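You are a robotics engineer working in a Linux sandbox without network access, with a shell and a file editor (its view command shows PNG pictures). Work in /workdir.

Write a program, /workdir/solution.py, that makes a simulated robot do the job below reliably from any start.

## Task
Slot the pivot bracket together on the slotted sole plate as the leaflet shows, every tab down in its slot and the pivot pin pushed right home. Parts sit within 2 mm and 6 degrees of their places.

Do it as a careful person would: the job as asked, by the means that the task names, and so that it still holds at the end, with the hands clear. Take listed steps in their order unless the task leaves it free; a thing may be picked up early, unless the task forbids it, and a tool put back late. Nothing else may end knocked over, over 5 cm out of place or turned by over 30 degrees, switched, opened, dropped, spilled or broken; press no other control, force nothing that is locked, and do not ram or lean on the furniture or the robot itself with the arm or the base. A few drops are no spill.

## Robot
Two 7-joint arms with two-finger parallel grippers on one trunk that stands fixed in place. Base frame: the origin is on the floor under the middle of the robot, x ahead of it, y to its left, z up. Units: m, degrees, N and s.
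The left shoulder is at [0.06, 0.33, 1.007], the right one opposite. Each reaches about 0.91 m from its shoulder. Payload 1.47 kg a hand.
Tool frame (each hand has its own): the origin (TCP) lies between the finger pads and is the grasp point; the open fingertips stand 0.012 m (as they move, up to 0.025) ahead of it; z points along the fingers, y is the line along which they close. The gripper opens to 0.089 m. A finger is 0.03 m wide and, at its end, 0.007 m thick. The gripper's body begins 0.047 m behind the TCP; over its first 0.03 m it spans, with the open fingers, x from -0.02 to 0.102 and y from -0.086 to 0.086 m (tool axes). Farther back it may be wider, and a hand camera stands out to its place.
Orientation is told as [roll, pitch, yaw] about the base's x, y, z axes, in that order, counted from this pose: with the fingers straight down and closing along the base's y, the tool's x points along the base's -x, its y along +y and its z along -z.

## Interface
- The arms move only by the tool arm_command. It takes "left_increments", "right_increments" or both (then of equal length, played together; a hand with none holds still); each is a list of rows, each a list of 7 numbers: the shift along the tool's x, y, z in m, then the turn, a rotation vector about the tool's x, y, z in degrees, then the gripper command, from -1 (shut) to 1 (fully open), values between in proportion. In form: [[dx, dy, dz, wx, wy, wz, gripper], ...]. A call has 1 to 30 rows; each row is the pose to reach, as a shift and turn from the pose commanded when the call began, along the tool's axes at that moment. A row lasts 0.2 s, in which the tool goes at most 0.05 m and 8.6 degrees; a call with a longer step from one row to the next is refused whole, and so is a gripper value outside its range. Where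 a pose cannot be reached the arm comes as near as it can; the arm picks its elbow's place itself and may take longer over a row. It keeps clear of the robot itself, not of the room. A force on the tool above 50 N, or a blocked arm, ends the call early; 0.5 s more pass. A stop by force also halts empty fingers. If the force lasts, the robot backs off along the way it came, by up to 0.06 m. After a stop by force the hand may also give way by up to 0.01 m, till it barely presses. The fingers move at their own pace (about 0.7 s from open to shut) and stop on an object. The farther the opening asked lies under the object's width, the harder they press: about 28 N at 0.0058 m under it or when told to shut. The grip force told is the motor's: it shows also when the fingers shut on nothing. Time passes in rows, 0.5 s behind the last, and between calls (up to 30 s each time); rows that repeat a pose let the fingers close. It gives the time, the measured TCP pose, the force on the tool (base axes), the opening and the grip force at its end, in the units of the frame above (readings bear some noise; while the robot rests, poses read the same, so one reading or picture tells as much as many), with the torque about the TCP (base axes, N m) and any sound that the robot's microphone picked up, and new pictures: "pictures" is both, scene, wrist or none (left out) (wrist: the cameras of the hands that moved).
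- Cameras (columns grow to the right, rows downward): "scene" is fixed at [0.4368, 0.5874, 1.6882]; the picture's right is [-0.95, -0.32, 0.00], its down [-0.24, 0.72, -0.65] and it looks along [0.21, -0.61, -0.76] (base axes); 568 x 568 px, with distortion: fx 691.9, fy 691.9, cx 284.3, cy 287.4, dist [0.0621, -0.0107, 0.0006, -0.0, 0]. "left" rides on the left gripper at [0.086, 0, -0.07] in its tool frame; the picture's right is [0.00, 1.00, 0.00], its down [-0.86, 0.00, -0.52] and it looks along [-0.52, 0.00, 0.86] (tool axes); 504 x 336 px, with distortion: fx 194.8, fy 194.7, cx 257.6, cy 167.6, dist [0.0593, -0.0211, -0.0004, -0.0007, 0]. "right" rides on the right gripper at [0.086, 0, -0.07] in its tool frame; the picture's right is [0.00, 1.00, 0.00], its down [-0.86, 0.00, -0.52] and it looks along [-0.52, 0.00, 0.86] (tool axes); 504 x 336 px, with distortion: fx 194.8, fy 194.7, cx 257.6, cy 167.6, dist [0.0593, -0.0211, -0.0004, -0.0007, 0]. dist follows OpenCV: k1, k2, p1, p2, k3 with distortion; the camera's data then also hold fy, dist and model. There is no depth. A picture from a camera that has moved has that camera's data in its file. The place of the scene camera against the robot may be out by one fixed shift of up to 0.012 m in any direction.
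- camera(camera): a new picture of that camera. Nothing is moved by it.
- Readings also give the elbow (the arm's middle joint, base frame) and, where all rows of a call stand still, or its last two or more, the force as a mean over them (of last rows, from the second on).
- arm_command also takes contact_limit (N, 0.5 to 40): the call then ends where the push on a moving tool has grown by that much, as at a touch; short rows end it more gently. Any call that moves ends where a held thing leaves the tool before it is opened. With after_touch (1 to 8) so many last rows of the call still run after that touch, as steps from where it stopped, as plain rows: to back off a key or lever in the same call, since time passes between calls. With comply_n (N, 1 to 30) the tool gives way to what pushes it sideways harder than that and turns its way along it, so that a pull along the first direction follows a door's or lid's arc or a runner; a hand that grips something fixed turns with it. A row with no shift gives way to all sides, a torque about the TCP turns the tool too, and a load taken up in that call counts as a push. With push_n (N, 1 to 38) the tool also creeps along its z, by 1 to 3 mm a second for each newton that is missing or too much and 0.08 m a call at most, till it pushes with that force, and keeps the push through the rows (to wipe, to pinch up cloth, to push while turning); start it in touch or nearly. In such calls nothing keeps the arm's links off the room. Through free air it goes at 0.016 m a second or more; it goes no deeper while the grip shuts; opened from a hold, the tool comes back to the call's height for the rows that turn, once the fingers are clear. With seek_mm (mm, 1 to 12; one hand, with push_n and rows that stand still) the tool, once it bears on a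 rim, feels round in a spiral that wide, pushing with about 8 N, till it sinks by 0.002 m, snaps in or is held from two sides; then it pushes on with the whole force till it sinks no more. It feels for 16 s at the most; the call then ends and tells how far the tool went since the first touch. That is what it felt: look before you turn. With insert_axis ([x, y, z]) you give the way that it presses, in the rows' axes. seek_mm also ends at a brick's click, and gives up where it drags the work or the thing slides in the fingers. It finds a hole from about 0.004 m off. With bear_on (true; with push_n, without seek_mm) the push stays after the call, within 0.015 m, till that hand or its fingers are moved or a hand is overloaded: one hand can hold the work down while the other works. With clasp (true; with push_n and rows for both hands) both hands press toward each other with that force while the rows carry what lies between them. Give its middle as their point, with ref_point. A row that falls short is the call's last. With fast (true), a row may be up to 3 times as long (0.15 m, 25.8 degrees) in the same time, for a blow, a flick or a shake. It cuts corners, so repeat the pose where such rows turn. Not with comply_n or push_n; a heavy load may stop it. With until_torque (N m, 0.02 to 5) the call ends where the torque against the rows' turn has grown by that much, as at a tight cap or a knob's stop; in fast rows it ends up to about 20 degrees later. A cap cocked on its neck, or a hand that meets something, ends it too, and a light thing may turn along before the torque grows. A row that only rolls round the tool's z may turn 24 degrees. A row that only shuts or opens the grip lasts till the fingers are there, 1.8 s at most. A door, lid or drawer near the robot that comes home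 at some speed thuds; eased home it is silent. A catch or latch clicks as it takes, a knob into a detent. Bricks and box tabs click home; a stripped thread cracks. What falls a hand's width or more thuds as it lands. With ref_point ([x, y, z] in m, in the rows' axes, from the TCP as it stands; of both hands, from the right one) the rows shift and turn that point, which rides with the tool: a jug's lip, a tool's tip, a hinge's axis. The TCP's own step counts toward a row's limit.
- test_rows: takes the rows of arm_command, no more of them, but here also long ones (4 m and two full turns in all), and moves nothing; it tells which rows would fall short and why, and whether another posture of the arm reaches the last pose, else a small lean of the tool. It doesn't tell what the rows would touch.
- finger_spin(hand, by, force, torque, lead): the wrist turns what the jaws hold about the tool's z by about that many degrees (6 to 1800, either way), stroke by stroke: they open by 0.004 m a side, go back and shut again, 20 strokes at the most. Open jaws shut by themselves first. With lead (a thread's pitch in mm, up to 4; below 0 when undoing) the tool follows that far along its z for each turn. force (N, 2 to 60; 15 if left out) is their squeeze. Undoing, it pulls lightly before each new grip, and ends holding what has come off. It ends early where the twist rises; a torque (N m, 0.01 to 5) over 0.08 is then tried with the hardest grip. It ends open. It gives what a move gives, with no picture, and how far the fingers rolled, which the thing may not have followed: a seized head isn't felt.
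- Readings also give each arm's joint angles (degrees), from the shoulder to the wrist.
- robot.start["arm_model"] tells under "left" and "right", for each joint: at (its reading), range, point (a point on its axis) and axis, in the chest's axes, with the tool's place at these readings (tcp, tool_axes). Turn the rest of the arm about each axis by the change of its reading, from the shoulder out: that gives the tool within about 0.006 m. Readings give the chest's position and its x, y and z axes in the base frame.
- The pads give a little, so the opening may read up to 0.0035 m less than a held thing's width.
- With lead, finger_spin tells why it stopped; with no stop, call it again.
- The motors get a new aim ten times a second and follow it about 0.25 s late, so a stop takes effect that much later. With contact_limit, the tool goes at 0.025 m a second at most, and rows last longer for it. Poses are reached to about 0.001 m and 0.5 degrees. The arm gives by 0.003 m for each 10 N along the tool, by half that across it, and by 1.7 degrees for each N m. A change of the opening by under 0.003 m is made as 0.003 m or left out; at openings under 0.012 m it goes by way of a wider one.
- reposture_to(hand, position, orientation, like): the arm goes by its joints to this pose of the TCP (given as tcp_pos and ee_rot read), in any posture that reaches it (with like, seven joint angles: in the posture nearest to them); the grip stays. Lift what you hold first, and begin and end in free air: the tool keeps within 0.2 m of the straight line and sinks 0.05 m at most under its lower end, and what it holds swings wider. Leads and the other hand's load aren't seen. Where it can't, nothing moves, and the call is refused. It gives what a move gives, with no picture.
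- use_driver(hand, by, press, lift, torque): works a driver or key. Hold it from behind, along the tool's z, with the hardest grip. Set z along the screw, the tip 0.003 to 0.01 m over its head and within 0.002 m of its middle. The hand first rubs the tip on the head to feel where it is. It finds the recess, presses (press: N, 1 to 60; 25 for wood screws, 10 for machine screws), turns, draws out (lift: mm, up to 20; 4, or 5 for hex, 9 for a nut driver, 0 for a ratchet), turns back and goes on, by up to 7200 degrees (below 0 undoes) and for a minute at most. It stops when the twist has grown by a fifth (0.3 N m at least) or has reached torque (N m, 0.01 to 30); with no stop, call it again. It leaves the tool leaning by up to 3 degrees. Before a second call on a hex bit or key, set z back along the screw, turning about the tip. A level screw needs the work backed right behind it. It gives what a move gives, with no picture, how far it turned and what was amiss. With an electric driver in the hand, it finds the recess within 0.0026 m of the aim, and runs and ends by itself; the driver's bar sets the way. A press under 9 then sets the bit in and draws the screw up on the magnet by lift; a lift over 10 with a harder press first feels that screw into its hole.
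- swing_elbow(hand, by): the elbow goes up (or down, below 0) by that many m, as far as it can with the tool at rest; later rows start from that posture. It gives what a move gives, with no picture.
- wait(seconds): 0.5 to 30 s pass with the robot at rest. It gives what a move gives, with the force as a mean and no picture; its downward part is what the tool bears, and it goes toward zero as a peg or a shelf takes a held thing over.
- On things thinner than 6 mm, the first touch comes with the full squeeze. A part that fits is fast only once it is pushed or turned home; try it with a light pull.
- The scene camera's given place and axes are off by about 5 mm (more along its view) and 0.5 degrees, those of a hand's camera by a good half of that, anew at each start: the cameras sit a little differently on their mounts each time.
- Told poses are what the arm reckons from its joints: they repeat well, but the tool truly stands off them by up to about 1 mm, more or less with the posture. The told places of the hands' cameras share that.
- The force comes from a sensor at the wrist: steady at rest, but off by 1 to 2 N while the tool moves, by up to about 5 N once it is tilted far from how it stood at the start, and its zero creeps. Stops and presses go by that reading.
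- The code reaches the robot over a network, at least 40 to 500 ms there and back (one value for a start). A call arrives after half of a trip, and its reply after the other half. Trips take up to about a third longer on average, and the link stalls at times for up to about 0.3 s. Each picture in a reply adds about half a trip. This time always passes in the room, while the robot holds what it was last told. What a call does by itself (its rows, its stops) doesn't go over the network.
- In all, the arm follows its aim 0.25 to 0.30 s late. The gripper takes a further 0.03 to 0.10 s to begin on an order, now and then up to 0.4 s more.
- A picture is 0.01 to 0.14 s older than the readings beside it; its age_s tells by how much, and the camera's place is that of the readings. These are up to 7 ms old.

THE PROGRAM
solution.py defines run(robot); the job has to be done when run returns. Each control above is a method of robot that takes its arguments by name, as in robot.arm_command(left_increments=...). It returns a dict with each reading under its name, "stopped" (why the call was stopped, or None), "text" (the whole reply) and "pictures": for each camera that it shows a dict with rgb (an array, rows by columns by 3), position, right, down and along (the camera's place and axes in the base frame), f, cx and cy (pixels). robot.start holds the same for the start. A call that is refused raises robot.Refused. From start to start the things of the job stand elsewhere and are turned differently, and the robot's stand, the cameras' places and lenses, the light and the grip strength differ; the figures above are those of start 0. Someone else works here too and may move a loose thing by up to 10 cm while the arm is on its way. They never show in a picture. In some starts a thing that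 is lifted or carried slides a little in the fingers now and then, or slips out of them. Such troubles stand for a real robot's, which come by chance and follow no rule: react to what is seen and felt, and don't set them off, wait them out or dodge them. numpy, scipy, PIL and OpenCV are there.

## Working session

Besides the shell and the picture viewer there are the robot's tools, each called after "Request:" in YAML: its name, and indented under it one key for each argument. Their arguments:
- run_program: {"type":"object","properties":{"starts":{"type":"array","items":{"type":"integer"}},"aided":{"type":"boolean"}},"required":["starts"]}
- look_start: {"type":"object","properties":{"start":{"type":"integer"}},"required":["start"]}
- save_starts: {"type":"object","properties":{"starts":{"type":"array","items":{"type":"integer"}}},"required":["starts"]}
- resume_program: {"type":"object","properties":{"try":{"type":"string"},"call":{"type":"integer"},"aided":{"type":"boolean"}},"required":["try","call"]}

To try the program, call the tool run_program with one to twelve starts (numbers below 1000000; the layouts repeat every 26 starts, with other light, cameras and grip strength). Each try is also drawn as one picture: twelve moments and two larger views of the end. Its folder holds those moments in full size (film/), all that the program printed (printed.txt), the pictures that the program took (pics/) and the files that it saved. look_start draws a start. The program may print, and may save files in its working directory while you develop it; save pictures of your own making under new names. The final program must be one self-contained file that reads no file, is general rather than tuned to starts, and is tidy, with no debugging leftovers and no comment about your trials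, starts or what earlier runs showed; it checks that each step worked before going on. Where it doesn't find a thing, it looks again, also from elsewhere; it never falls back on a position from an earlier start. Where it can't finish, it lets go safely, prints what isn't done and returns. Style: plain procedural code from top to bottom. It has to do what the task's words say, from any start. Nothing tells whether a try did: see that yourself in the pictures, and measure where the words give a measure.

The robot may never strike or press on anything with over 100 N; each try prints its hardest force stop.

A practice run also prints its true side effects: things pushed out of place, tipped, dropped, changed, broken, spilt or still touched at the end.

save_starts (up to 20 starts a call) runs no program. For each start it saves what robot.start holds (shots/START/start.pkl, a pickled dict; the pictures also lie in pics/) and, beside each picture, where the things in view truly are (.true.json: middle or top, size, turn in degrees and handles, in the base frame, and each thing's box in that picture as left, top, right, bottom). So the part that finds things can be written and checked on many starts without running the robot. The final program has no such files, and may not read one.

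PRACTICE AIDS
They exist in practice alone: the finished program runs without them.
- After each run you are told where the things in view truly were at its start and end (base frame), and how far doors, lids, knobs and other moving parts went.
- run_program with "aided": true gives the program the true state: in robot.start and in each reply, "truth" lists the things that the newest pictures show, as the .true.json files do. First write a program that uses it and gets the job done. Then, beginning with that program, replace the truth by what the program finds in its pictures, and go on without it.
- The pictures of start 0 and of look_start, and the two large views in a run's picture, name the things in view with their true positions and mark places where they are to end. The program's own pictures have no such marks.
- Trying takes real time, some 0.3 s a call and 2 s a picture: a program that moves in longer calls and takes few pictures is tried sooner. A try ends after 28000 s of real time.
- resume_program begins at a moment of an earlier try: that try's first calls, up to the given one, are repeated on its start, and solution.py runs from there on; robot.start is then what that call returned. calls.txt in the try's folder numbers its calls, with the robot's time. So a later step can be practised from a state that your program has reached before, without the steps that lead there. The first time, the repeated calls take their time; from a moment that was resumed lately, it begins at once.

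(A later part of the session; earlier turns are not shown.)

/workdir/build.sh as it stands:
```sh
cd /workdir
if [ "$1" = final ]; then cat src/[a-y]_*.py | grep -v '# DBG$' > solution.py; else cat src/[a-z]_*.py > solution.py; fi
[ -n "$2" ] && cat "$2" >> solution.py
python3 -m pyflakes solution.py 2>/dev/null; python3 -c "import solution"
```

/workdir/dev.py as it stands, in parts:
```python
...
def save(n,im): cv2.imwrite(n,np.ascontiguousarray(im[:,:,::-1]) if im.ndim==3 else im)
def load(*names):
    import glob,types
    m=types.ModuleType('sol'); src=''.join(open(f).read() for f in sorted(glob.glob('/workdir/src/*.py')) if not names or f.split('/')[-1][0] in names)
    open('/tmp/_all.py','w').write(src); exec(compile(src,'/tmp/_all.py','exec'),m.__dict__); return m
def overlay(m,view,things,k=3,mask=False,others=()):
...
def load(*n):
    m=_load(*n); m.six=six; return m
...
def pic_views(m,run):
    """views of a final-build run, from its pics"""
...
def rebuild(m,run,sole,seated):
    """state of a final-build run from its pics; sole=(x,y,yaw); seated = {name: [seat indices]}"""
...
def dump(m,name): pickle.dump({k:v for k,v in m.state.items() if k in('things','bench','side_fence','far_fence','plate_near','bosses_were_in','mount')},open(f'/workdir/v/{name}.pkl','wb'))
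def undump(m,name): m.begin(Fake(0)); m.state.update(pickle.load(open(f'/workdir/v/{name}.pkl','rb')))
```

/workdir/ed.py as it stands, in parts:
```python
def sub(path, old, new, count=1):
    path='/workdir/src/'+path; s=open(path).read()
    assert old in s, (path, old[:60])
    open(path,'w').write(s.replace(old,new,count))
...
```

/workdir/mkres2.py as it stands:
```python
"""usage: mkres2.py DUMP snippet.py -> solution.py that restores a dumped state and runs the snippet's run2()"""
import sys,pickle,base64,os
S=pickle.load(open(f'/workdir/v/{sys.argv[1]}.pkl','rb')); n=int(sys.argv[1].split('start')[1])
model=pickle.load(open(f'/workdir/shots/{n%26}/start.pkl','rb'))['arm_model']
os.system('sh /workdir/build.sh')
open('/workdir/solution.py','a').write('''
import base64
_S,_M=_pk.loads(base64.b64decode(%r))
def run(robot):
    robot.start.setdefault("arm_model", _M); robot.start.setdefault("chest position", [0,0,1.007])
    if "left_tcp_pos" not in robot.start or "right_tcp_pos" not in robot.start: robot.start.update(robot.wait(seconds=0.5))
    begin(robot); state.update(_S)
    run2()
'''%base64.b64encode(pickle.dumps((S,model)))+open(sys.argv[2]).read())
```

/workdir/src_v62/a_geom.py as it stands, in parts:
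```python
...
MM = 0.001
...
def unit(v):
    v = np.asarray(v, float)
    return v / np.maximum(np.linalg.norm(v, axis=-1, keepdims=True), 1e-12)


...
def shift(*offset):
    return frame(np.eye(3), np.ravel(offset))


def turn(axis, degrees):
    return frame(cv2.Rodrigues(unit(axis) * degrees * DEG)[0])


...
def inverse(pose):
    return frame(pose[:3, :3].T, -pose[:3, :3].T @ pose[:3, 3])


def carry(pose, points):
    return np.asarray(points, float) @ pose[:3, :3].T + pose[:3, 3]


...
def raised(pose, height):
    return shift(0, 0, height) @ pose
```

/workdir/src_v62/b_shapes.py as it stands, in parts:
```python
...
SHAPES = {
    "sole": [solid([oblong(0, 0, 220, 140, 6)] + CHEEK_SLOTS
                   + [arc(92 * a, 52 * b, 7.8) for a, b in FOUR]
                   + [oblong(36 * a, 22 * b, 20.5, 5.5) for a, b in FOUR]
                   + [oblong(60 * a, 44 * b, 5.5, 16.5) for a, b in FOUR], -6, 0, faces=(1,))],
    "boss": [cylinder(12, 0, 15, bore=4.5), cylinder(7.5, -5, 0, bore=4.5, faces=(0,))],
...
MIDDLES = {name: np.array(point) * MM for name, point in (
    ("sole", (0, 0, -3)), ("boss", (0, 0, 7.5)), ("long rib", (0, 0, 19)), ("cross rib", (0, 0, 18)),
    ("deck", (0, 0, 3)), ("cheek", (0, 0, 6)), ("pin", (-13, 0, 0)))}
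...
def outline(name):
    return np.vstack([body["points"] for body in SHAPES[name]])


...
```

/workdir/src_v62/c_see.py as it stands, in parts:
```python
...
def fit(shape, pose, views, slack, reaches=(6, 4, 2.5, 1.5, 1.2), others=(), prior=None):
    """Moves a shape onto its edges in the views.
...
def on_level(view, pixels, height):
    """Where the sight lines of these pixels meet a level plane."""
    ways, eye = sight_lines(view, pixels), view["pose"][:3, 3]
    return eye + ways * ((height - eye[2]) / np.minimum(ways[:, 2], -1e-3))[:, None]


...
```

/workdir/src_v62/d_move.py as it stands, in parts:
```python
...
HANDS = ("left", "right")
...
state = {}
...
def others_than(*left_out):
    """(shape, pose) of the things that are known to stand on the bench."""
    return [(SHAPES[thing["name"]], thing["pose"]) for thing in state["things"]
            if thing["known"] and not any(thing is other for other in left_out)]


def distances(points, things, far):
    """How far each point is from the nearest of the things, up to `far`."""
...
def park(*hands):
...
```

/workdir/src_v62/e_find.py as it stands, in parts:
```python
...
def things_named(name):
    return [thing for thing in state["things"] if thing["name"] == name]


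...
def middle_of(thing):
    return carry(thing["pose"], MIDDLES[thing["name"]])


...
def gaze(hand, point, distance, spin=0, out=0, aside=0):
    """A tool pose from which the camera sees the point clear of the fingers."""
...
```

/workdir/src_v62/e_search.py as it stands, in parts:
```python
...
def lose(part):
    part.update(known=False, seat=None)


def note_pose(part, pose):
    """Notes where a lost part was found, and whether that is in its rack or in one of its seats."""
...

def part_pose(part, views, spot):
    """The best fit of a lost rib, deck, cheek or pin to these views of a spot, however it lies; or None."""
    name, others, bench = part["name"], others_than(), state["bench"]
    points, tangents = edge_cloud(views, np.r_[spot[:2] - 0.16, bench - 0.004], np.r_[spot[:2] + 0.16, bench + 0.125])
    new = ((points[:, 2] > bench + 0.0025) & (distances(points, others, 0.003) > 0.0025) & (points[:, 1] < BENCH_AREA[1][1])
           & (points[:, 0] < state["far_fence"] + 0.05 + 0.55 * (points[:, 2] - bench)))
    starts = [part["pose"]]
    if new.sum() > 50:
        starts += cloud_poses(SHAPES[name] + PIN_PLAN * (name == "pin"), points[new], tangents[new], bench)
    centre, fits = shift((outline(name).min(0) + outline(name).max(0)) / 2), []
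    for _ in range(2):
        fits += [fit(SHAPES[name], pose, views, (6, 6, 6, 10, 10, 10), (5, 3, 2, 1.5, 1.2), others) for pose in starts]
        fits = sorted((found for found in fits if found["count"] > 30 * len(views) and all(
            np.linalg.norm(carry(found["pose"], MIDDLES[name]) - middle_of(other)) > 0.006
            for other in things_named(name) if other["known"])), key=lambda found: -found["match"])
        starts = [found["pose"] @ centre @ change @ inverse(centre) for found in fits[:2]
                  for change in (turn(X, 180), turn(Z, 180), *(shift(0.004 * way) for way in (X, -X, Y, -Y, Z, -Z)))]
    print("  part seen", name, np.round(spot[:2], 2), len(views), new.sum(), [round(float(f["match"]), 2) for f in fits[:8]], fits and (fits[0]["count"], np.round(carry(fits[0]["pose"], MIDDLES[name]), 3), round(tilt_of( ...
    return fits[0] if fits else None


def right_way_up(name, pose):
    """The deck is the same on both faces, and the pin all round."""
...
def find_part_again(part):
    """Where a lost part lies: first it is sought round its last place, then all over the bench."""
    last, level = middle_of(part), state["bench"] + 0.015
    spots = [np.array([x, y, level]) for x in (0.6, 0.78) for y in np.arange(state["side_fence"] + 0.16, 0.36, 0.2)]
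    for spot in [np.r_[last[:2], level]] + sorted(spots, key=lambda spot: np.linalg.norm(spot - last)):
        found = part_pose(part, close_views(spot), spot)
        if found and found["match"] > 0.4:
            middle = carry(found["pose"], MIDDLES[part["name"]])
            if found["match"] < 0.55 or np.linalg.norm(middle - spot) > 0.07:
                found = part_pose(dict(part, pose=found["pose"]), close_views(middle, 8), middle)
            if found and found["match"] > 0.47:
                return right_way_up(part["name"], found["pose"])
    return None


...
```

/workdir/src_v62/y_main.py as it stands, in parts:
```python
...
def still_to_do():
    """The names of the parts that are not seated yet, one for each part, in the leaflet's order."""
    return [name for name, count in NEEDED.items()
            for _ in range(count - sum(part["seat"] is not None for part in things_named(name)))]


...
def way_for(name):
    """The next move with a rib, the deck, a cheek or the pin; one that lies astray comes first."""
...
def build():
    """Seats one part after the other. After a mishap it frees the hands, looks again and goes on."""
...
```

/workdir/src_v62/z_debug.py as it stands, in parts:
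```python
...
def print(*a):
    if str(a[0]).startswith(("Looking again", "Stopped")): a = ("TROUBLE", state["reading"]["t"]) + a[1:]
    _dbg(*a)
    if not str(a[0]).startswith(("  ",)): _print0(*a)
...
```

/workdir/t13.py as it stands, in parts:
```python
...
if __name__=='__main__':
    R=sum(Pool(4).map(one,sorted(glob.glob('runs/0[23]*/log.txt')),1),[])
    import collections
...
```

View /workdir/v/a.png

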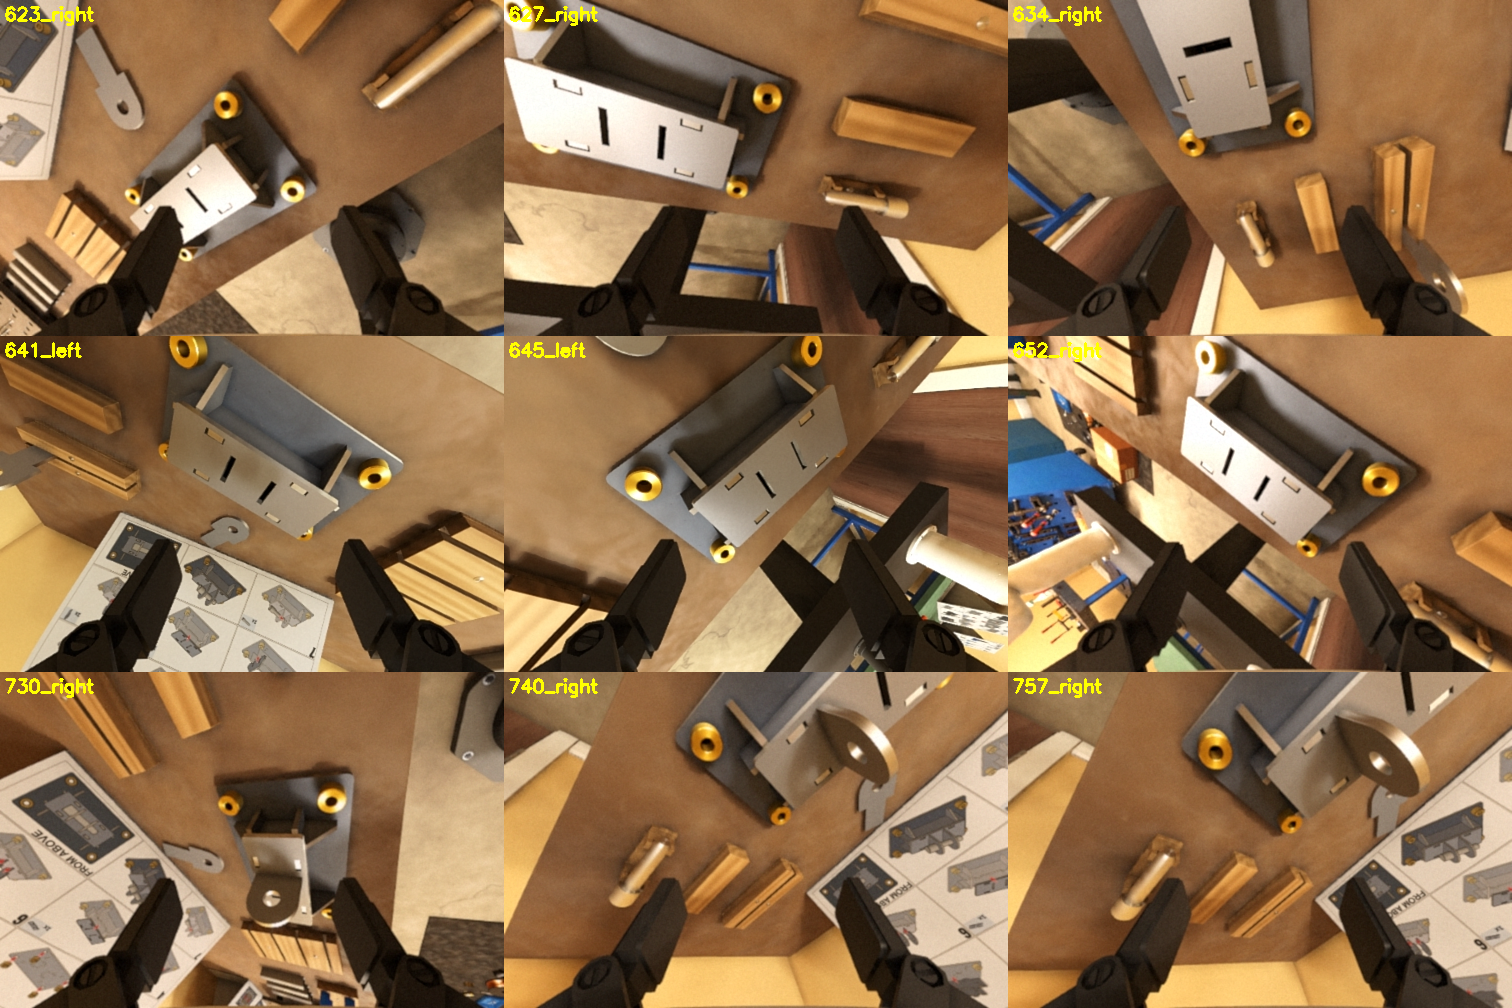

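```bash
cd /workdir && export OMP_NUM_THREADS=1 && cat > q.py <<'E'
from dev import *
import time
m=load(*'abcdefghy'); m.print=lambda *a,**k:None
V=rebuild(m,'062_start342',(0.631,-0.111,84),{'boss':[0,1,2,3],'long rib':[0,1],'cross rib':[0,1],'deck':[0],'cheek':[1]})
S=m.state
print('far fence',S['far_fence'])
ch=m.things_named('cheek')[1]; m.lose(ch)
vs=[v for v in V if 743<=v['call']<=757]
f=m.part_pose(ch,vs,np.array([.79,-.118,.755]))
print(f['match'],f['count'],m.carry(f['pose'],m.MIDDLES['cheek'])*1000,f['pose'][:3,:3])
m.note_pose(ch,f['pose']); print('far fence',S['far_fence'])
for t in S['things']: print(t['name'],np.round(t['pose'][:3,3]*1000),end='; ')
dump(m,'062_start342')
E
python3 q.py; sed -n 1,175p src/d_move.py | cut -c1-200
```

```text
far fence 0.82
0.5205031883808783 573 [ 877.6  -236.29  766.26] [[ 0.46 -0.89  0.09]
 [ 0.05 -0.07 -1.  ]
 [ 0.89  0.46  0.01]]
far fence 0.9025960757488776
sole [ 631. -111.  744.]; rib rack [685. 144. 738.]; cross rib [637. -51. 744.]; cross rib [ 625. -171.  744.]; long rib [ 609. -109.  744.]; long rib [ 653. -113.  744.]; deck [ 631. -111.  784.]; deck stand [ 671. -341.  760.]; cheek rack [ 766. -341.  738.]; cheek [ 629. -131.  790.]; cheek [ 877. -230.  766.]; pin [ 586. -364.  762.]; pin cradle [ 586. -364.  762.]; boss [589. -14. 744.]; boss [ 570. -197.  744.]; boss [ 673. -208.  744.]; boss [692. -25. 744.]; 
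# ---------------------------------------------------------------- the robot

HANDS = ("left", "right")
HOMES = {"left": (0.44, 0.36), "right": (0.44, -0.3)}
DOWN = frame(np.diag([1.0, -1, -1]))
FULL_OPENING = 0.089
LONGEST_REACH = 0.642
ELBOW_ROOM = 0.125    # between the middle of the elbow and the wall beside the kit
# How far a part may hang down in the fingers once it has slid; so much room is kept between it and the work.
SLIDES = {"boss": 0.012, "long rib": 0.025, "cross rib": 0.02, "deck": 0.018, "cheek": 0.02, "pin": 0.014}
PLAIN_POSTURE = (0, -18, 0, 131, 0, 67, 0)
MOUNT = frame(np.array([Y, -unit([0.8556, 0, 0.5176]), unit([-0.5176, 0, 0.8556])]).T, (0.086, 0, -0.07))
state = {}


def begin(robot):
    state.clear()
    state.update(robot=robot, reading=robot.start, things=[], held={}, grip={}, arm={},
                 bench=0.74, side_fence=-0.47, far_fence=0.82, plate_near=False, bosses_were_in=False, work_in_doubt=False,
                 mount={hand: MOUNT for hand in HANDS}, opening={hand: FULL_OPENING for hand in HANDS})
    for hand in HANDS:
        model = robot.start["arm_model"][hand]
        joints = np.array(model["point"]) + robot.start["chest position"]
        to_tcp = np.array(model["tcp"]) - model["point"][4]
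        length = to_tcp @ unit(model["axis"][6])
        forearm = joints[4] - joints[3]
        state["arm"][hand] = dict(shoulder=joints[0], upper=np.linalg.norm(joints[3] - joints[0]), fore=np.linalg.norm(forearm),
                                  kink=np.arccos(abs(unit(forearm) @ unit(model["axis"][4]))),
                                  wrist_offset=np.sqrt(to_tcp @ to_tcp - length ** 2), tool_length=abs(length))


def tool_pose(hand):
    told = Rotation.from_euler("xyz", state["reading"][hand + "_ee_rot"], degrees=True).as_matrix()
    return frame(told @ np.diag([-1.0, 1, -1]), state["reading"][hand + "_tcp_pos"])


def finger_gap(hand):
    return state["reading"][hand + "_gripper_width"]


def held_pose(hand):
    return tool_pose(hand) @ state["held"][hand][1]


def has_lost_hold(hand):
    return finger_gap(hand) < state["grip"][hand] - 0.003


def to_wrist(hand, pose):
    """The line from the shoulder to the wrist that this tool pose needs."""
    arm, ahead = state["arm"][hand], pose[:3, 2]
    way = pose[:3, 3] - arm["tool_length"] * ahead - arm["shoulder"]
    return way - arm["wrist_offset"] * unit(way - (way @ ahead) * ahead)


def stretch(hand, pose):
    return np.linalg.norm(to_wrist(hand, pose))


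def wrist_and_elbow(hand, pose):
    """With the elbow up: how far the wrist is from straight, where it would flip over (degrees), and the elbow's place."""
    arm, way = state["arm"][hand], to_wrist(hand, pose)
    distance, along = np.linalg.norm(way), unit(way)
    up = unit(Z - along[2] * along)
    dip = np.arccos(min(1, (distance ** 2 + arm["fore"] ** 2 - arm["upper"] ** 2) / (2 * distance * arm["fore"])))
    down = np.arcsin(-pose[:3, 2] @ (np.cos(dip + arm["kink"]) * up + np.sin(dip + arm["kink"]) * along))
    aside = np.arcsin(np.linalg.det([pose[:3, 2], along, up]))
    return (down + 0.4 * abs(aside)) / DEG, arm["shoulder"] + way - arm["fore"] * (np.cos(dip) * along - np.sin(dip) * up)


def arm_at(hand, angles):
    """The tool's pose, the places of the joints and their axes at these joint angles."""
    model, link = state["robot"].start["arm_model"][hand], shift(state["robot"].start["chest position"])
    places, axes = [], []
    for angle, zero, point, axis in zip(angles, model["at"], np.array(model["point"]), model["axis"]):
        places.append(carry(link, point))
        axes.append(link[:3, :3] @ axis)
        link = link @ shift(point) @ turn(axis, angle - zero) @ shift(-point)
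    return link @ frame(np.transpose(model["tool_axes"]), model["tcp"]), np.array(places), np.array(axes)


def postures(hand, angles, poses, elbow_up=False):
    """Joint angles and elbow places along these tool poses, when the joints move as little as they can."""
    track, elbows = [], []
    for pose in poses:
        for share in (0.5, 1, 1):
            tool, places, axes = arm_at(hand, angles)
            rows = [np.cross(axes, tool[:3, 3] - places).T, axes.T]
            errors = [pose[:3, 3] - tool[:3, 3], untwist(pose @ inverse(tool))[3:]]
            if elbow_up:
                rows.append(0.3 * np.cross(axes, places[3] - places).T * (np.arange(7) < 3))
                errors.append(0.3 * (wrist_and_elbow(hand, pose)[1] - places[3]))
            rows = np.vstack(rows)
            angles = angles + share * np.linalg.solve(rows.T @ rows + 1e-4 * np.eye(7), rows.T @ np.concatenate(errors)) / DEG
        track.append(angles)
        elbows.append(places[3])
    return np.array(track), np.array(elbows)


def bearing(hand, point):
    way = np.asarray(point) - state["arm"][hand]["shoulder"]
    return np.arctan2(way[1], way[0]) / DEG


def lean_and_spin(hand, pose):
    """The tool's lean from straight down (rotation vector) and its roll from camera-outward (degrees)."""
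    axis = np.cross(-Z, pose[:3, 2])
    lean = unit(axis) * np.arccos(np.clip(-pose[2, 2], -1, 1))
    yaw = heading(twist(np.r_[0, 0, 0, -lean]) @ pose)
    return lean, (yaw - bearing(hand, pose[:3, 3]) + 180) % 360 - 180


def tool_at(hand, point, spin=0, lean=(0, 0, 0)):
    return twist(np.r_[point, lean]) @ turn(Z, bearing(hand, point) + spin) @ DOWN


def outward(hand, point, out, aside=0):
    """The lean that points the fingers away from the shoulder and to its left, by so many degrees."""
    return carry(turn(Z, bearing(hand, point)), [aside * DEG, -out * DEG, 0])


def arm_cost(hand, tools):
    """How awkward these tool poses are for the arm; infinite where it cannot take one of them safely."""
    spare = LONGEST_REACH - max(stretch(hand, tool) for tool in tools)
    spin = abs(lean_and_spin(hand, tools[0])[1]) if spare > 0 else np.inf
    if spin > 165:
        return np.inf
    bends, elbows = zip(*(wrist_and_elbow(hand, tool) for tool in tools))
    wrist = state["arm"][hand]["shoulder"] + to_wrist(hand, tools[0])
    crowded = min(np.linalg.norm(point[:2] - HOMES[other_hand(hand)]) for point in (wrist, tools[0][:3, 3])) < 0.25
    cramped = stretch(hand, tools[0]) < 0.3 or min(elbow[1] for elbow in elbows) < state["side_fence"] + ELBOW_ROOM
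    if crowded or cramped or min(bends) < 14:
        return np.inf
    return (spin / 130) ** 4 + (spin / 200) ** 2 + 2 * max(0, 1 - spare / 0.04) ** 2 + max(0, 2 - min(bends) / 15) ** 2


def within_reach(hand, pose):
    """The pose, leant outward about the TCP as far as the arm needs to get there."""
    for out in range(50):
        leant = twist(np.r_[pose[:3, 3], outward(hand, pose[:3, 3], out)]) @ frame(pose[:3, :3])
        if stretch(hand, leant) <= LONGEST_REACH:
            break
    return leant


def send(paths, **options):
    """One call: takes each hand through its poses. Returns why it stopped early, or None."""
    for hand, poses in paths.items():
        origin = inverse(tool_pose(hand))
        grip = float(np.clip(2 * state["opening"][hand] / FULL_OPENING - 1, -1, 1))
        options[hand + "_increments"] = [[*(untwist(origin @ pose) / [1, 1, 1, DEG, DEG, DEG]).tolist(), grip]
                                         for pose in poses]
    state["reading"] = state["robot"].arm_command(**options)
    state["work_in_doubt"] |= "thud" in str(state["reading"].get("heard"))
    if any(has_lost_hold(hand) for hand in state["held"]):
        raise RuntimeError("a part slipped out of the fingers")
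    return state["reading"]["stopped"]


def rows_through(hand, corners, step=0.035):
    """Poses that lead from the tool's place through the corners in straight lines, one for each row."""
    poses, last = [], tool_pose(hand)
    for corner in corners:
        distance, angle = apart(last, corner)
        count = int(max(distance / step, angle / 7)) + 1
        poses += [between(last, corner, (k + 1) / count) for k in range(count)]
        last = corner
    return poses


def rows_off_wall(hand, poses, limit):
    """How many of these poses the arm passes before its elbow comes nearer to the wall than the limit."""
    near = postures(hand, state["reading"][hand + "_joint angles"], poses)[1][:, 1] < limit
    return near.argmax() if near.any() else len(poses)
```

```bash
cd /workdir && export OMP_NUM_THREADS=1 && grep -n "def close_views" -A32 src/*.py | cut -d- -f3- | cut -c1-200; grep -n "def fence_room" -A14 src/*.py | cut -d- -f3- | cut -c1-200; cat > q.py <<'E'
from dev import *
m=load(*'abcdefghy'); m.print=lambda *a,**k:None
undump(m,'062_start342')
V=pic_views(m,'062_start342')
for v in V:
    if v['call']>560: print(v['call'],v['hand'][0],np.round(m.on_level(v,[v['c']],.753)[0][:2]*1000).astype(int),end='; ')
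E
python3 q.py
```

```text
src/e_find.py:67:def close_views(point, count=6):
    """Pictures of a spot from near by and from sides as different as the arms have room for."""
    things, points, options = others_than(), hand_points(FULL_OPENING)[::3], []
    for hand, distance, out, aside, spin in itertools.product(HANDS, (0.21, 0.27), (0, 20, 40), (0, 30, -30), (0, 60, -60, 120, -120)):
        tool = gaze(hand, point, distance, spin, out, aside)
        cost, placed, sight = arm_cost(hand, [tool]), carry(tool, points), unit(point - (tool @ MOUNT)[:3, 3])
        if (cost < 2.5 and sight[2] < -0.7 and placed[:, 2].min() > state["bench"] + 0.075
                and fence_room(placed) > 0.03 and clearance(placed, things, 0.04) > 0.035):
            options.append(dict(hand=hand, tool=tool, spin=spin, sight=sight, cost=cost / 12 + 3 * distance))
    if not options:
        return close_views(point + 0.03 * unit(sole_pose()[:3, 3] - point) + 0.005 * Z, count)
    chosen = []
    for _ in range(min(count, len(options))):
        chosen.append(min(options, key=lambda option: option["cost"] - min(
            [np.linalg.norm(option["sight"] - other["sight"]) for other in chosen], default=-option["sight"][2])))
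    views = []
    for option in sorted(chosen, key=lambda option: (option["hand"], option["spin"])):
        park(other_hand(option["hand"]))
        state["opening"][option["hand"]] = FULL_OPENING
        travel(option["hand"], option["tool"])
        views.append(look(option["hand"]))
    return views


def best_fit(shape, poses, views, slack=LEVEL, others=(), reaches=(4, 2.5, 1.5)):
    fits = [fit(shape, pose, views, slack, reaches, others) for pose in poses]
    return max(fits, key=lambda found: found["match"] * min(1, found["count"] / 60))


def sole_sightings(views, sole):
    """(view, pose in the camera's frame, weight) for each view that shows the sole plate near this pose."""
    sightings = []
    for view in views:
src/d_move.py:256:def fence_room(points):
    """Room to the wall beside the kit and to the leaflet, which leans back behind the farthest thing."""
    ahead = state["far_fence"] + 0.55 * (points[:, 2] - state["bench"]) - points[:, 0]
    return min(ahead.min(), points[:, 1].min() - state["side_fence"])


def way_up(tool):
    """The steepest direction in the plane of the pads: the way the hand comes to a part and leaves it."""
    return unit(Z - tool[2, 1] * tool[:3, 1])


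def backed_off(tool, distance):
    return shift(distance * way_up(tool)) @ tool


575 l [687 -68]; 577 l [598 -65]; 579 l [594 -62]; 583 r [641 -36]; 585 r [ 585 -111]; 588 r [ 587 -112]; 593 l [563  13]; 595 l [561   9]; 597 l [559  16]; 599 l [595 -55]; 603 r [557 -36]; 605 r [557 -40]; 608 r [ 619 -157]; 610 r [ 558 -222]; 612 r [ 550 -223]; 614 r [ 552 -223]; 616 r [ 551 -221]; 618 r [ 641 -253]; 621 r [ 651 -166]; 623 r [ 609 -184]; 625 r [ 586 -211]; 627 r [ 599 -219]; 630 r [ 633 -250]; 632 r [ 623 -246]; 634 r [ 628 -249]; 636 r [ 667 -244]; 641 l [685 -91]; 643 l [597 -85]; 645 l [594 -82]; 649 r [643 -56]; 652 r [ 583 -130]; 654 r [ 583 -133]; 658 r [ 766 -361]; 668 r [ 600 -127]; 702 l [625 -97]; 704 r [ 628 -132]; 710 r [ 607 -129]; 714 l [597 -83]; 716 l [594 -80]; 720 r [ 583 -131]; 722 r [ 570 -135]; 724 r [ 583 -140]; 726 r [ 679 -148]; 730 r [ 660 -154]; 732 r [ 598 -219]; 734 r [ 590 -220]; 736 r [ 577 -224]; 738 r [ 599 -224]; 740 r [ 681 -251]; 743 r [ 649 -167]; 745 r [ 652 -170]; 747 r [ 586 -212]; 749 r [ 599 -219]; 751 r [ 633 -250]; 753 r [ 621 -245]; 755 r [ 627 -248]; 757 r [ 666 -244]; 
```

```bash
cd /workdir && export OMP_NUM_THREADS=1 && grep -n "def gaze" -A10 src/*.py | cut -d- -f3- | cut -c1-200; cat > q.py <<'E'
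from dev import *
m=load(*'abcdefghy'); m.print=lambda *a,**k:None
undump(m,'062_start342'); S=m.state; S['far_fence']=.82
V=pic_views(m,'062_start342')
for v in V: v['pose']=v['tool']@S['mount'][v['hand']]
c0,c1=m.things_named('cheek'); c1.update(pose=c1['laid_out'],known=True,astray=False)
last=m.raised(c0['pose'],.06); m.lose(c0); c0['pose']=last
def aim(vs):
    A=np.zeros((3,3)); b=np.zeros(3)
    for v in vs:
        g=m.gaze(v['hand'],np.array([.6,0,.75]),.25,0,0,0); d=m.unit(m.carry(m.inverse(g@m.MOUNT),[.6,0,.75]))
        P=v['tool']@m.MOUNT; w=P[:3,:3]@d; Q=np.eye(3)-np.outer(w,w); A+=Q; b+=Q@P[:3,3]
    return np.linalg.solve(A,b)
part=c0
for a,b in ((575,588),(593,605),(608,618),(621,636),(726,740),(743,757)):
    vs=[v for v in V if a<=v['call']<=b]; spot=aim(vs)
    f=m.part_pose(part,vs,spot)
    print(a,len(vs),np.round(spot*1000),f and (round(f['match'],2),f['count'],np.round(m.carry(f['pose'],m.MIDDLES['cheek'])*1000)))
    if f and f['match']>.4: part=dict(c0,pose=f['pose'])
E
python3 q.py
```

```text
src/e_find.py:40:def gaze(hand, point, distance, spin=0, out=0, aside=0):
    """A tool pose from which the camera sees the point clear of the fingers."""
    sight = MOUNT[:3, 3] + distance * unit([-0.33, 0, 0.94])
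    for more in range(0, 50, 2):
        pose = tool_at(hand, point, spin, outward(hand, point, out + more, aside)) @ shift(-sight)
        if stretch(hand, pose) < LONGEST_REACH - 0.01:
            break
    return pose


def look_from(hand, pose):
575 6 [633. -92. 753.] (np.float64(0.36), 814, array([ 586., -110.,  772.]))
593 6 [601. -11. 754.] (np.float64(0.43), 772, array([619., 116., 776.]))
608 6 [ 600. -211.  753.] (np.float64(0.44), 357, array([624., 123., 781.]))
621 8 [ 640. -209.  738.] (np.float64(0.41), 1167, array([ 741., -297.,  787.]))
726 7 [ 641. -194.  744.] (np.float64(0.66), 965, array([ 630., -132.,  797.]))
743 8 [ 640. -209.  737.] (np.float64(0.65), 975, array([ 629., -133.,  797.]))
```

```bash
cd /workdir && export OMP_NUM_THREADS=1 && cat > q.py <<'E'
from dev import *
import itertools
m=load(*'abcdefghy'); m.print=lambda *a,**k:None
undump(m,'062_start342'); S=m.state; S['far_fence']=.82
V=pic_views(m,'062_start342')
for v in V: v['pose']=v['tool']@S['mount'][v['hand']]
c0,c1=m.things_named('cheek'); c1.update(pose=c1['laid_out'],known=True,astray=False)
m.lose(c0)
vs=[v for v in V if 621<=v['call']<=636]; others=m.others_than()
F=[]
for yaw,tilt in itertools.product(range(0,360,15),(90,60,120)):
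    P=m.shift(.640,-.209,.738)@m.turn(m.Z,yaw)@m.turn(m.X,tilt)@m.shift(-m.MIDDLES['cheek'])
    F.append(m.fit(m.SHAPES['cheek'],P,vs[::2],(6,6,6,10,10,10),(5,3,2,1.5,1.2),others))
F=[f for f in F if f['count']>30*4]
F.sort(key=lambda f:-f['match'])
for f in F[:4]: print(round(f['match'],2),f['count'],np.round(m.carry(f['pose'],m.MIDDLES['cheek'])*1000),np.round(f['pose'][:3,1],2))
save('v/a.png',np.hstack([overlay(m,v,[(m.SHAPES['cheek'],F[0]['pose'])],k=2,others=others)[:500,200:900] for v in (vs[0],vs[3])]))
E
python3 q.py
```

```text
0.45 326 [ 639. -209.  741.] [ 0.01 -0.09  1.  ]
0.45 279 [ 637. -209.  739.] [ 0.02 -0.02  1.  ]
0.44 309 [ 638. -208.  737.] [-0.    0.1   0.99]
0.4 411 [ 640. -210.  742.] [-0.04 -0.1   0.99]
```

View /workdir/v/a.png

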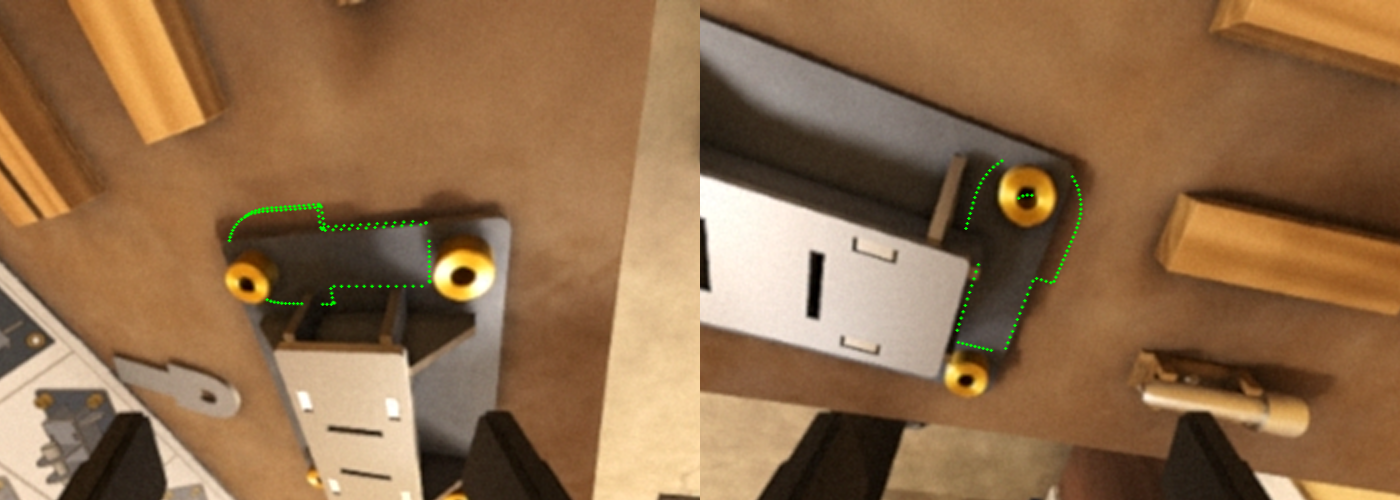

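```bash
cd /workdir && grep -H "part seen" runs/0{4,5,6}*/log.txt | sed 's#runs/##;s#/log.txt##;s/np.float64//g;s/array//g' | awk '{print}' | python3 -c "
import sys,re
rows=[]
for l in sys.stdin:
    m=re.match(r'(\S+):\s*.*part seen (.*?) \[(.*?)\] (\d+) (\d+) \[(.*?)\] (.*)',l)
    if not m: continue
    ms=m.group(6).split(', ')
    r=re.match(r'\((\d+), \(\[(.*?)\]',m.group(7))
    rows.append((float(ms[0] or 0),m.group(1)[:3]+m.group(1)[9:],m.group(2),m.group(4),r and r.group(1),r and r.group(2).replace(' ','')))
rows.sort(); print(len(rows))
import numpy as np
print(np.histogram([r[0] for r in rows],np.arange(0,1.01,.05))[0])
for r in rows:
    if .38<r[0]<.58: print(*r)
" | head -70; grep -n "^def distances" -A22 src/d_move.py | cut -c1-180;  grep -n "^def clearance" -A6 src/d_move.py | cut -c1-180; grep -n "^def others_than" -A6 src/*.py | cut -c1-200
```

```text
123
[ 0  0  0  0  0  1  0  1  2  1  1 14  6 25 18 40 13  1  0  0]
0.42 058203 long rib 6 1010 0.63,0.053,0.741
0.42 058203 long rib 8 1151 0.633,0.053,0.737
0.48 058203 long rib 6 764 0.699,0.148,0.757
0.5 050213 pin 6 790 0.639,-0.178,0.751
0.55 059240 pin 6 808 0.632,-0.229,0.751
0.57 041149 long rib 6 1691 0.65,0.035,0.77
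0.57 050213 pin 6 787 0.639,-0.178,0.752
0.57 056317 pin 6 795 0.584,-0.25,0.763
236:def distances(points, things, far):
237-    """How far each point is from the nearest of the things, up to `far`."""
238-    least = np.full(len(points), far)
239-    low = np.flatnonzero(points[:, 2] < max([pose[2, 3] for _, pose in things], default=0) + 0.06 + far)
240-    for shape, pose in things:
241-        near = low[np.abs(points[low, :2] - pose[:2, 3]).max(1) < 0.135 + far]
242-        for body in shape if len(near) else ():
243-            local = carry(inverse(pose @ body["place"]), points[near]) / MM
244-            boxed = np.clip(local, body["low"], body["high"])
245-            cells = np.round((boxed[:, :2] - body["corner"]) / CELL).astype(int)
246-            beside = body["distance"][cells[:, 1], cells[:, 0]]
247-            least[near] = np.minimum(least[near], np.hypot(np.linalg.norm(local - boxed, axis=1), beside) * MM)
248-    return least
249-
250-
251-def clearance(points, things, far=0.03):
252-    """The least distance from the points to the things and the bench, up to `far`."""
253-    return min(points[:, 2].min() - state["bench"], distances(points, things, far).min())
254-
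255-
256-def fence_room(points):
257-    """Room to the wall beside the kit and to the leaflet, which leans back behind the farthest thing."""
258-    ahead = state["far_fence"] + 0.55 * (points[:, 2] - state["bench"]) - points[:, 0]
251:def clearance(points, things, far=0.03):
252-    """The least distance from the points to the things and the bench, up to `far`."""
253-    return min(points[:, 2].min() - state["bench"], distances(points, things, far).min())
254-
255-
256-def fence_room(points):
257-    """Room to the wall beside the kit and to the leaflet, which leans back behind the farthest thing."""
src/d_move.py:230:def others_than(*left_out):
src/d_move.py-231-    """(shape, pose) of the things that are known to stand on the bench."""
src/d_move.py-232-    return [(SHAPES[thing["name"]], thing["pose"]) for thing in state["things"]
src/d_move.py-233-            if thing["known"] and not any(thing is other for other in left_out)]
src/d_move.py-234-
src/d_move.py-235-
src/d_move.py-236-def distances(points, things, far):
```

```bash
cd /workdir && export OMP_NUM_THREADS=1 && cat > q.py <<'E'
from ed import sub
sub('e_search.py','''def part_pose(part, views, spot):
''','''def is_possible(name, pose, others):
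    """Whether a part can lie like this, without being sunk into the bench or into other things."""
    flatten = {"deck": (1, 1, 0), "pin": (1, 0, 0)}.get(name, (1, 0, 1))
    core = carry(pose, MIDDLES[name] + (outline(name) - MIDDLES[name]) * flatten)
    return np.mean((core[:, 2] < state["bench"]) | (distances(core, others, MM) < MM / 10)) < 0.3


def part_pose(part, views, spot):
''')
sub('e_search.py','''        fits = sorted((found for found in fits if found["count"] > 30 * len(views) and all(
''','''        fits = sorted((found for found in fits if found["count"] > 30 * len(views) and is_possible(name, found["pose"], others) and all(
''')
sub('e_search.py','''    """Where a lost part lies: first it is sought round its last place, then all over the bench."""
    last, level = middle_of(part), state["bench"] + 0.015
''','''    """Where a lost part lies: first it is sought round its last place, then all over the bench.

    A faint likeness counts only where the whole bench shows no better one.
    """
    last, level, best = middle_of(part), state["bench"] + 0.015, dict(match=0.47)
''')
sub('e_search.py','''            if found and found["match"] > 0.47:
                return right_way_up(part["name"], found["pose"])
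    return None
''','''            if found and found["match"] > best["match"]:
                best = found
        if best["match"] > 0.55:
            break
    return right_way_up(part["name"], best["pose"]) if "pose" in best else None
''')
E
python3 q.py; cat > q.py <<'E'
from dev import *
import time
m=load(*'abcdefghy'); m.print=lambda *a,**k:None
undump(m,'062_start342'); S=m.state; S['far_fence']=.82
V=pic_views(m,'062_start342')
for v in V: v['pose']=v['tool']@S['mount'][v['hand']]
c0,c1=m.things_named('cheek'); m.lose(c1)
vs=[v for v in V if v['call'] in (726,730,732,740,743,745,747)]
c1['pose']=m.raised(c0['pose'],.2)
f=m.part_pose(c1,vs,np.array([.78,-.21,.755]))
print(f['match'],f['count'],m.carry(f['pose'],m.MIDDLES['cheek'])*1000)
m.note_pose(c1,f['pose']); t=time.time()
w=m.way_for('cheek'); print(w and {k:(np.round(v[:3,3],3) if k in('goal','meeting') else v) for k,v in w.items() if k in('cost','hand','goal','meeting','gap')},time.time()-t)
c1['moves']=0; c1['pose']=m.raised(c0['pose']@m.shift(0,-.04,0),.06); m.lose(c1); S['far_fence']=.82
dump(m,'062_start342')
E
python3 q.py; cat cont.py
```

```text
0.7918324144270437 846 [ 791.1  -118.32  740.74]
{'cost': np.float64(6.250257171564451), 'hand': 'right', 'meeting': array([ 0.62, -0.01,  0.84]), 'goal': array([ 0.63, -0.09,  0.79])} 2.1374223232269287
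def run2():
    global drag_route
    pin = things_named("pin")[0]; check_work()
    route0 = drag_route
    for step in ((0, -0.012), None):
        a, c = pin["pose"], middle_of(pin)
        drag_route = route0 if step is None else lambda part: [shift(k * step[0], k * step[1], 0) @ a for k in range(4)]
        way = drag_way(pin)
        if not way: _print0("no way"); continue
        try: drag(way)
        except RuntimeError as e: _print0("ERR", e); free_hands()
        lose(pin); find_again(pin)
        _print0("asked", np.round(carry(way["goal"], MIDDLES["pin"]) - c, 3), "got", np.round(middle_of(pin) - c, 3), round(heading(pin["pose"])))
    drag_route = route0
    build(); park(*HANDS); _print0(still_to_do())
```

```bash
cd /workdir && cat > cont.py <<'E'
def run2():
    state["work_in_doubt"] = True
    build(); park(*HANDS); _print0(still_to_do())
E
python3 mkres2.py 062_start342 cont.py; tail -2 runs/062_start342/calls.txt
```

```text
703 1301.5 s arm_command
704 1304.7 s reposture_to
```

Request:
resume_program:
  try: "062_start342"
  call: 704

```text
start 342: the program ran to its end; ended at 1738 s after 254 calls; force stops 0; side effects: none; picture: runs/063_start342/film.png
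truly, at the start (base frame, m): slotted sole plate middle [0.7, -0.12, 0.743], turned 68.0 degrees; long rib middle [0.71, 0.145, 0.771], turned -90.0 degrees; sloped cross rib middle [0.61, 0.145, 0.769], turned -90.0 degrees; round-topped cheek plate middle [0.765, -0.297, 0.799], turned -90.0 degrees; long rib middle [0.76, 0.145, 0.771], turned -90.0 degrees; sloped cross rib middle [0.66, 0.145, 0.769], turned -90.0 degrees; round-topped cheek plate middle [0.765, -0.383, 0.799], turned -90.0 degrees; narrow deck plate middle [0.67, -0.34, 0.765], turned -90.0 degrees; threaded weld boss middle [0.544, -0.235, 0.75], turned -105.0 degrees; threaded weld boss middle [0.55, 0.108, 0.75], turned -34.0 degrees; threaded weld boss middle [0.558, -0.013, 0.75], turned -173.0 degrees; threaded weld boss middle [0.632, 0.04, 0.75], turned -119.0 degrees; pivot pin middle [0.584, -0.34, 0.764], turned 0.0 degrees; blue stop pin middle [0.587, 0.466, 0.768], turned -90.0 degrees; orange star knob middle [0.57, 0.535, 0.754], turned 0.0 degrees; blue stop pin middle [0.587, 0.41, 0.768], turned -90.0 degrees
truly, at the end (base frame, m): slotted sole plate middle [0.631, -0.111, 0.743], turned 84.0 degrees; long rib middle [0.608, -0.108, 0.766], turned -96.0 degrees; sloped cross rib middle [0.624, -0.17, 0.763], turned 174.0 degrees; round-topped cheek plate middle [0.633, -0.09, 0.795], turned 174.0 degrees; long rib middle [0.653, -0.113, 0.766], turned -96.0 degrees; sloped cross rib middle [0.637, -0.051, 0.763], turned -6.0 degrees; round-topped cheek plate middle [0.629, -0.129, 0.795], turned -6.0 degrees; narrow deck plate middle [0.631, -0.11, 0.789], turned 84.0 degrees; threaded weld boss middle [0.672, -0.208, 0.751], turned -142.0 degrees; threaded weld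 boss middle [0.589, -0.013, 0.751], turned -38.0 degrees; threaded weld boss middle [0.569, -0.196, 0.751], turned -163.0 degrees; threaded weld boss middle [0.692, -0.025, 0.751], turned -125.0 degrees; pivot pin middle [0.631, -0.11, 0.821], turned -6.0 degrees; blue stop pin middle [0.587, 0.354, 0.768], turned -90.0 degrees; blue stop pin middle [0.587, 0.41, 0.768], turned -90.0 degrees; blue stop pin middle [0.587, 0.466, 0.768], turned -90.0 degrees
TROUBLE 1456.9 a part slipped out of the fingers
[]
```

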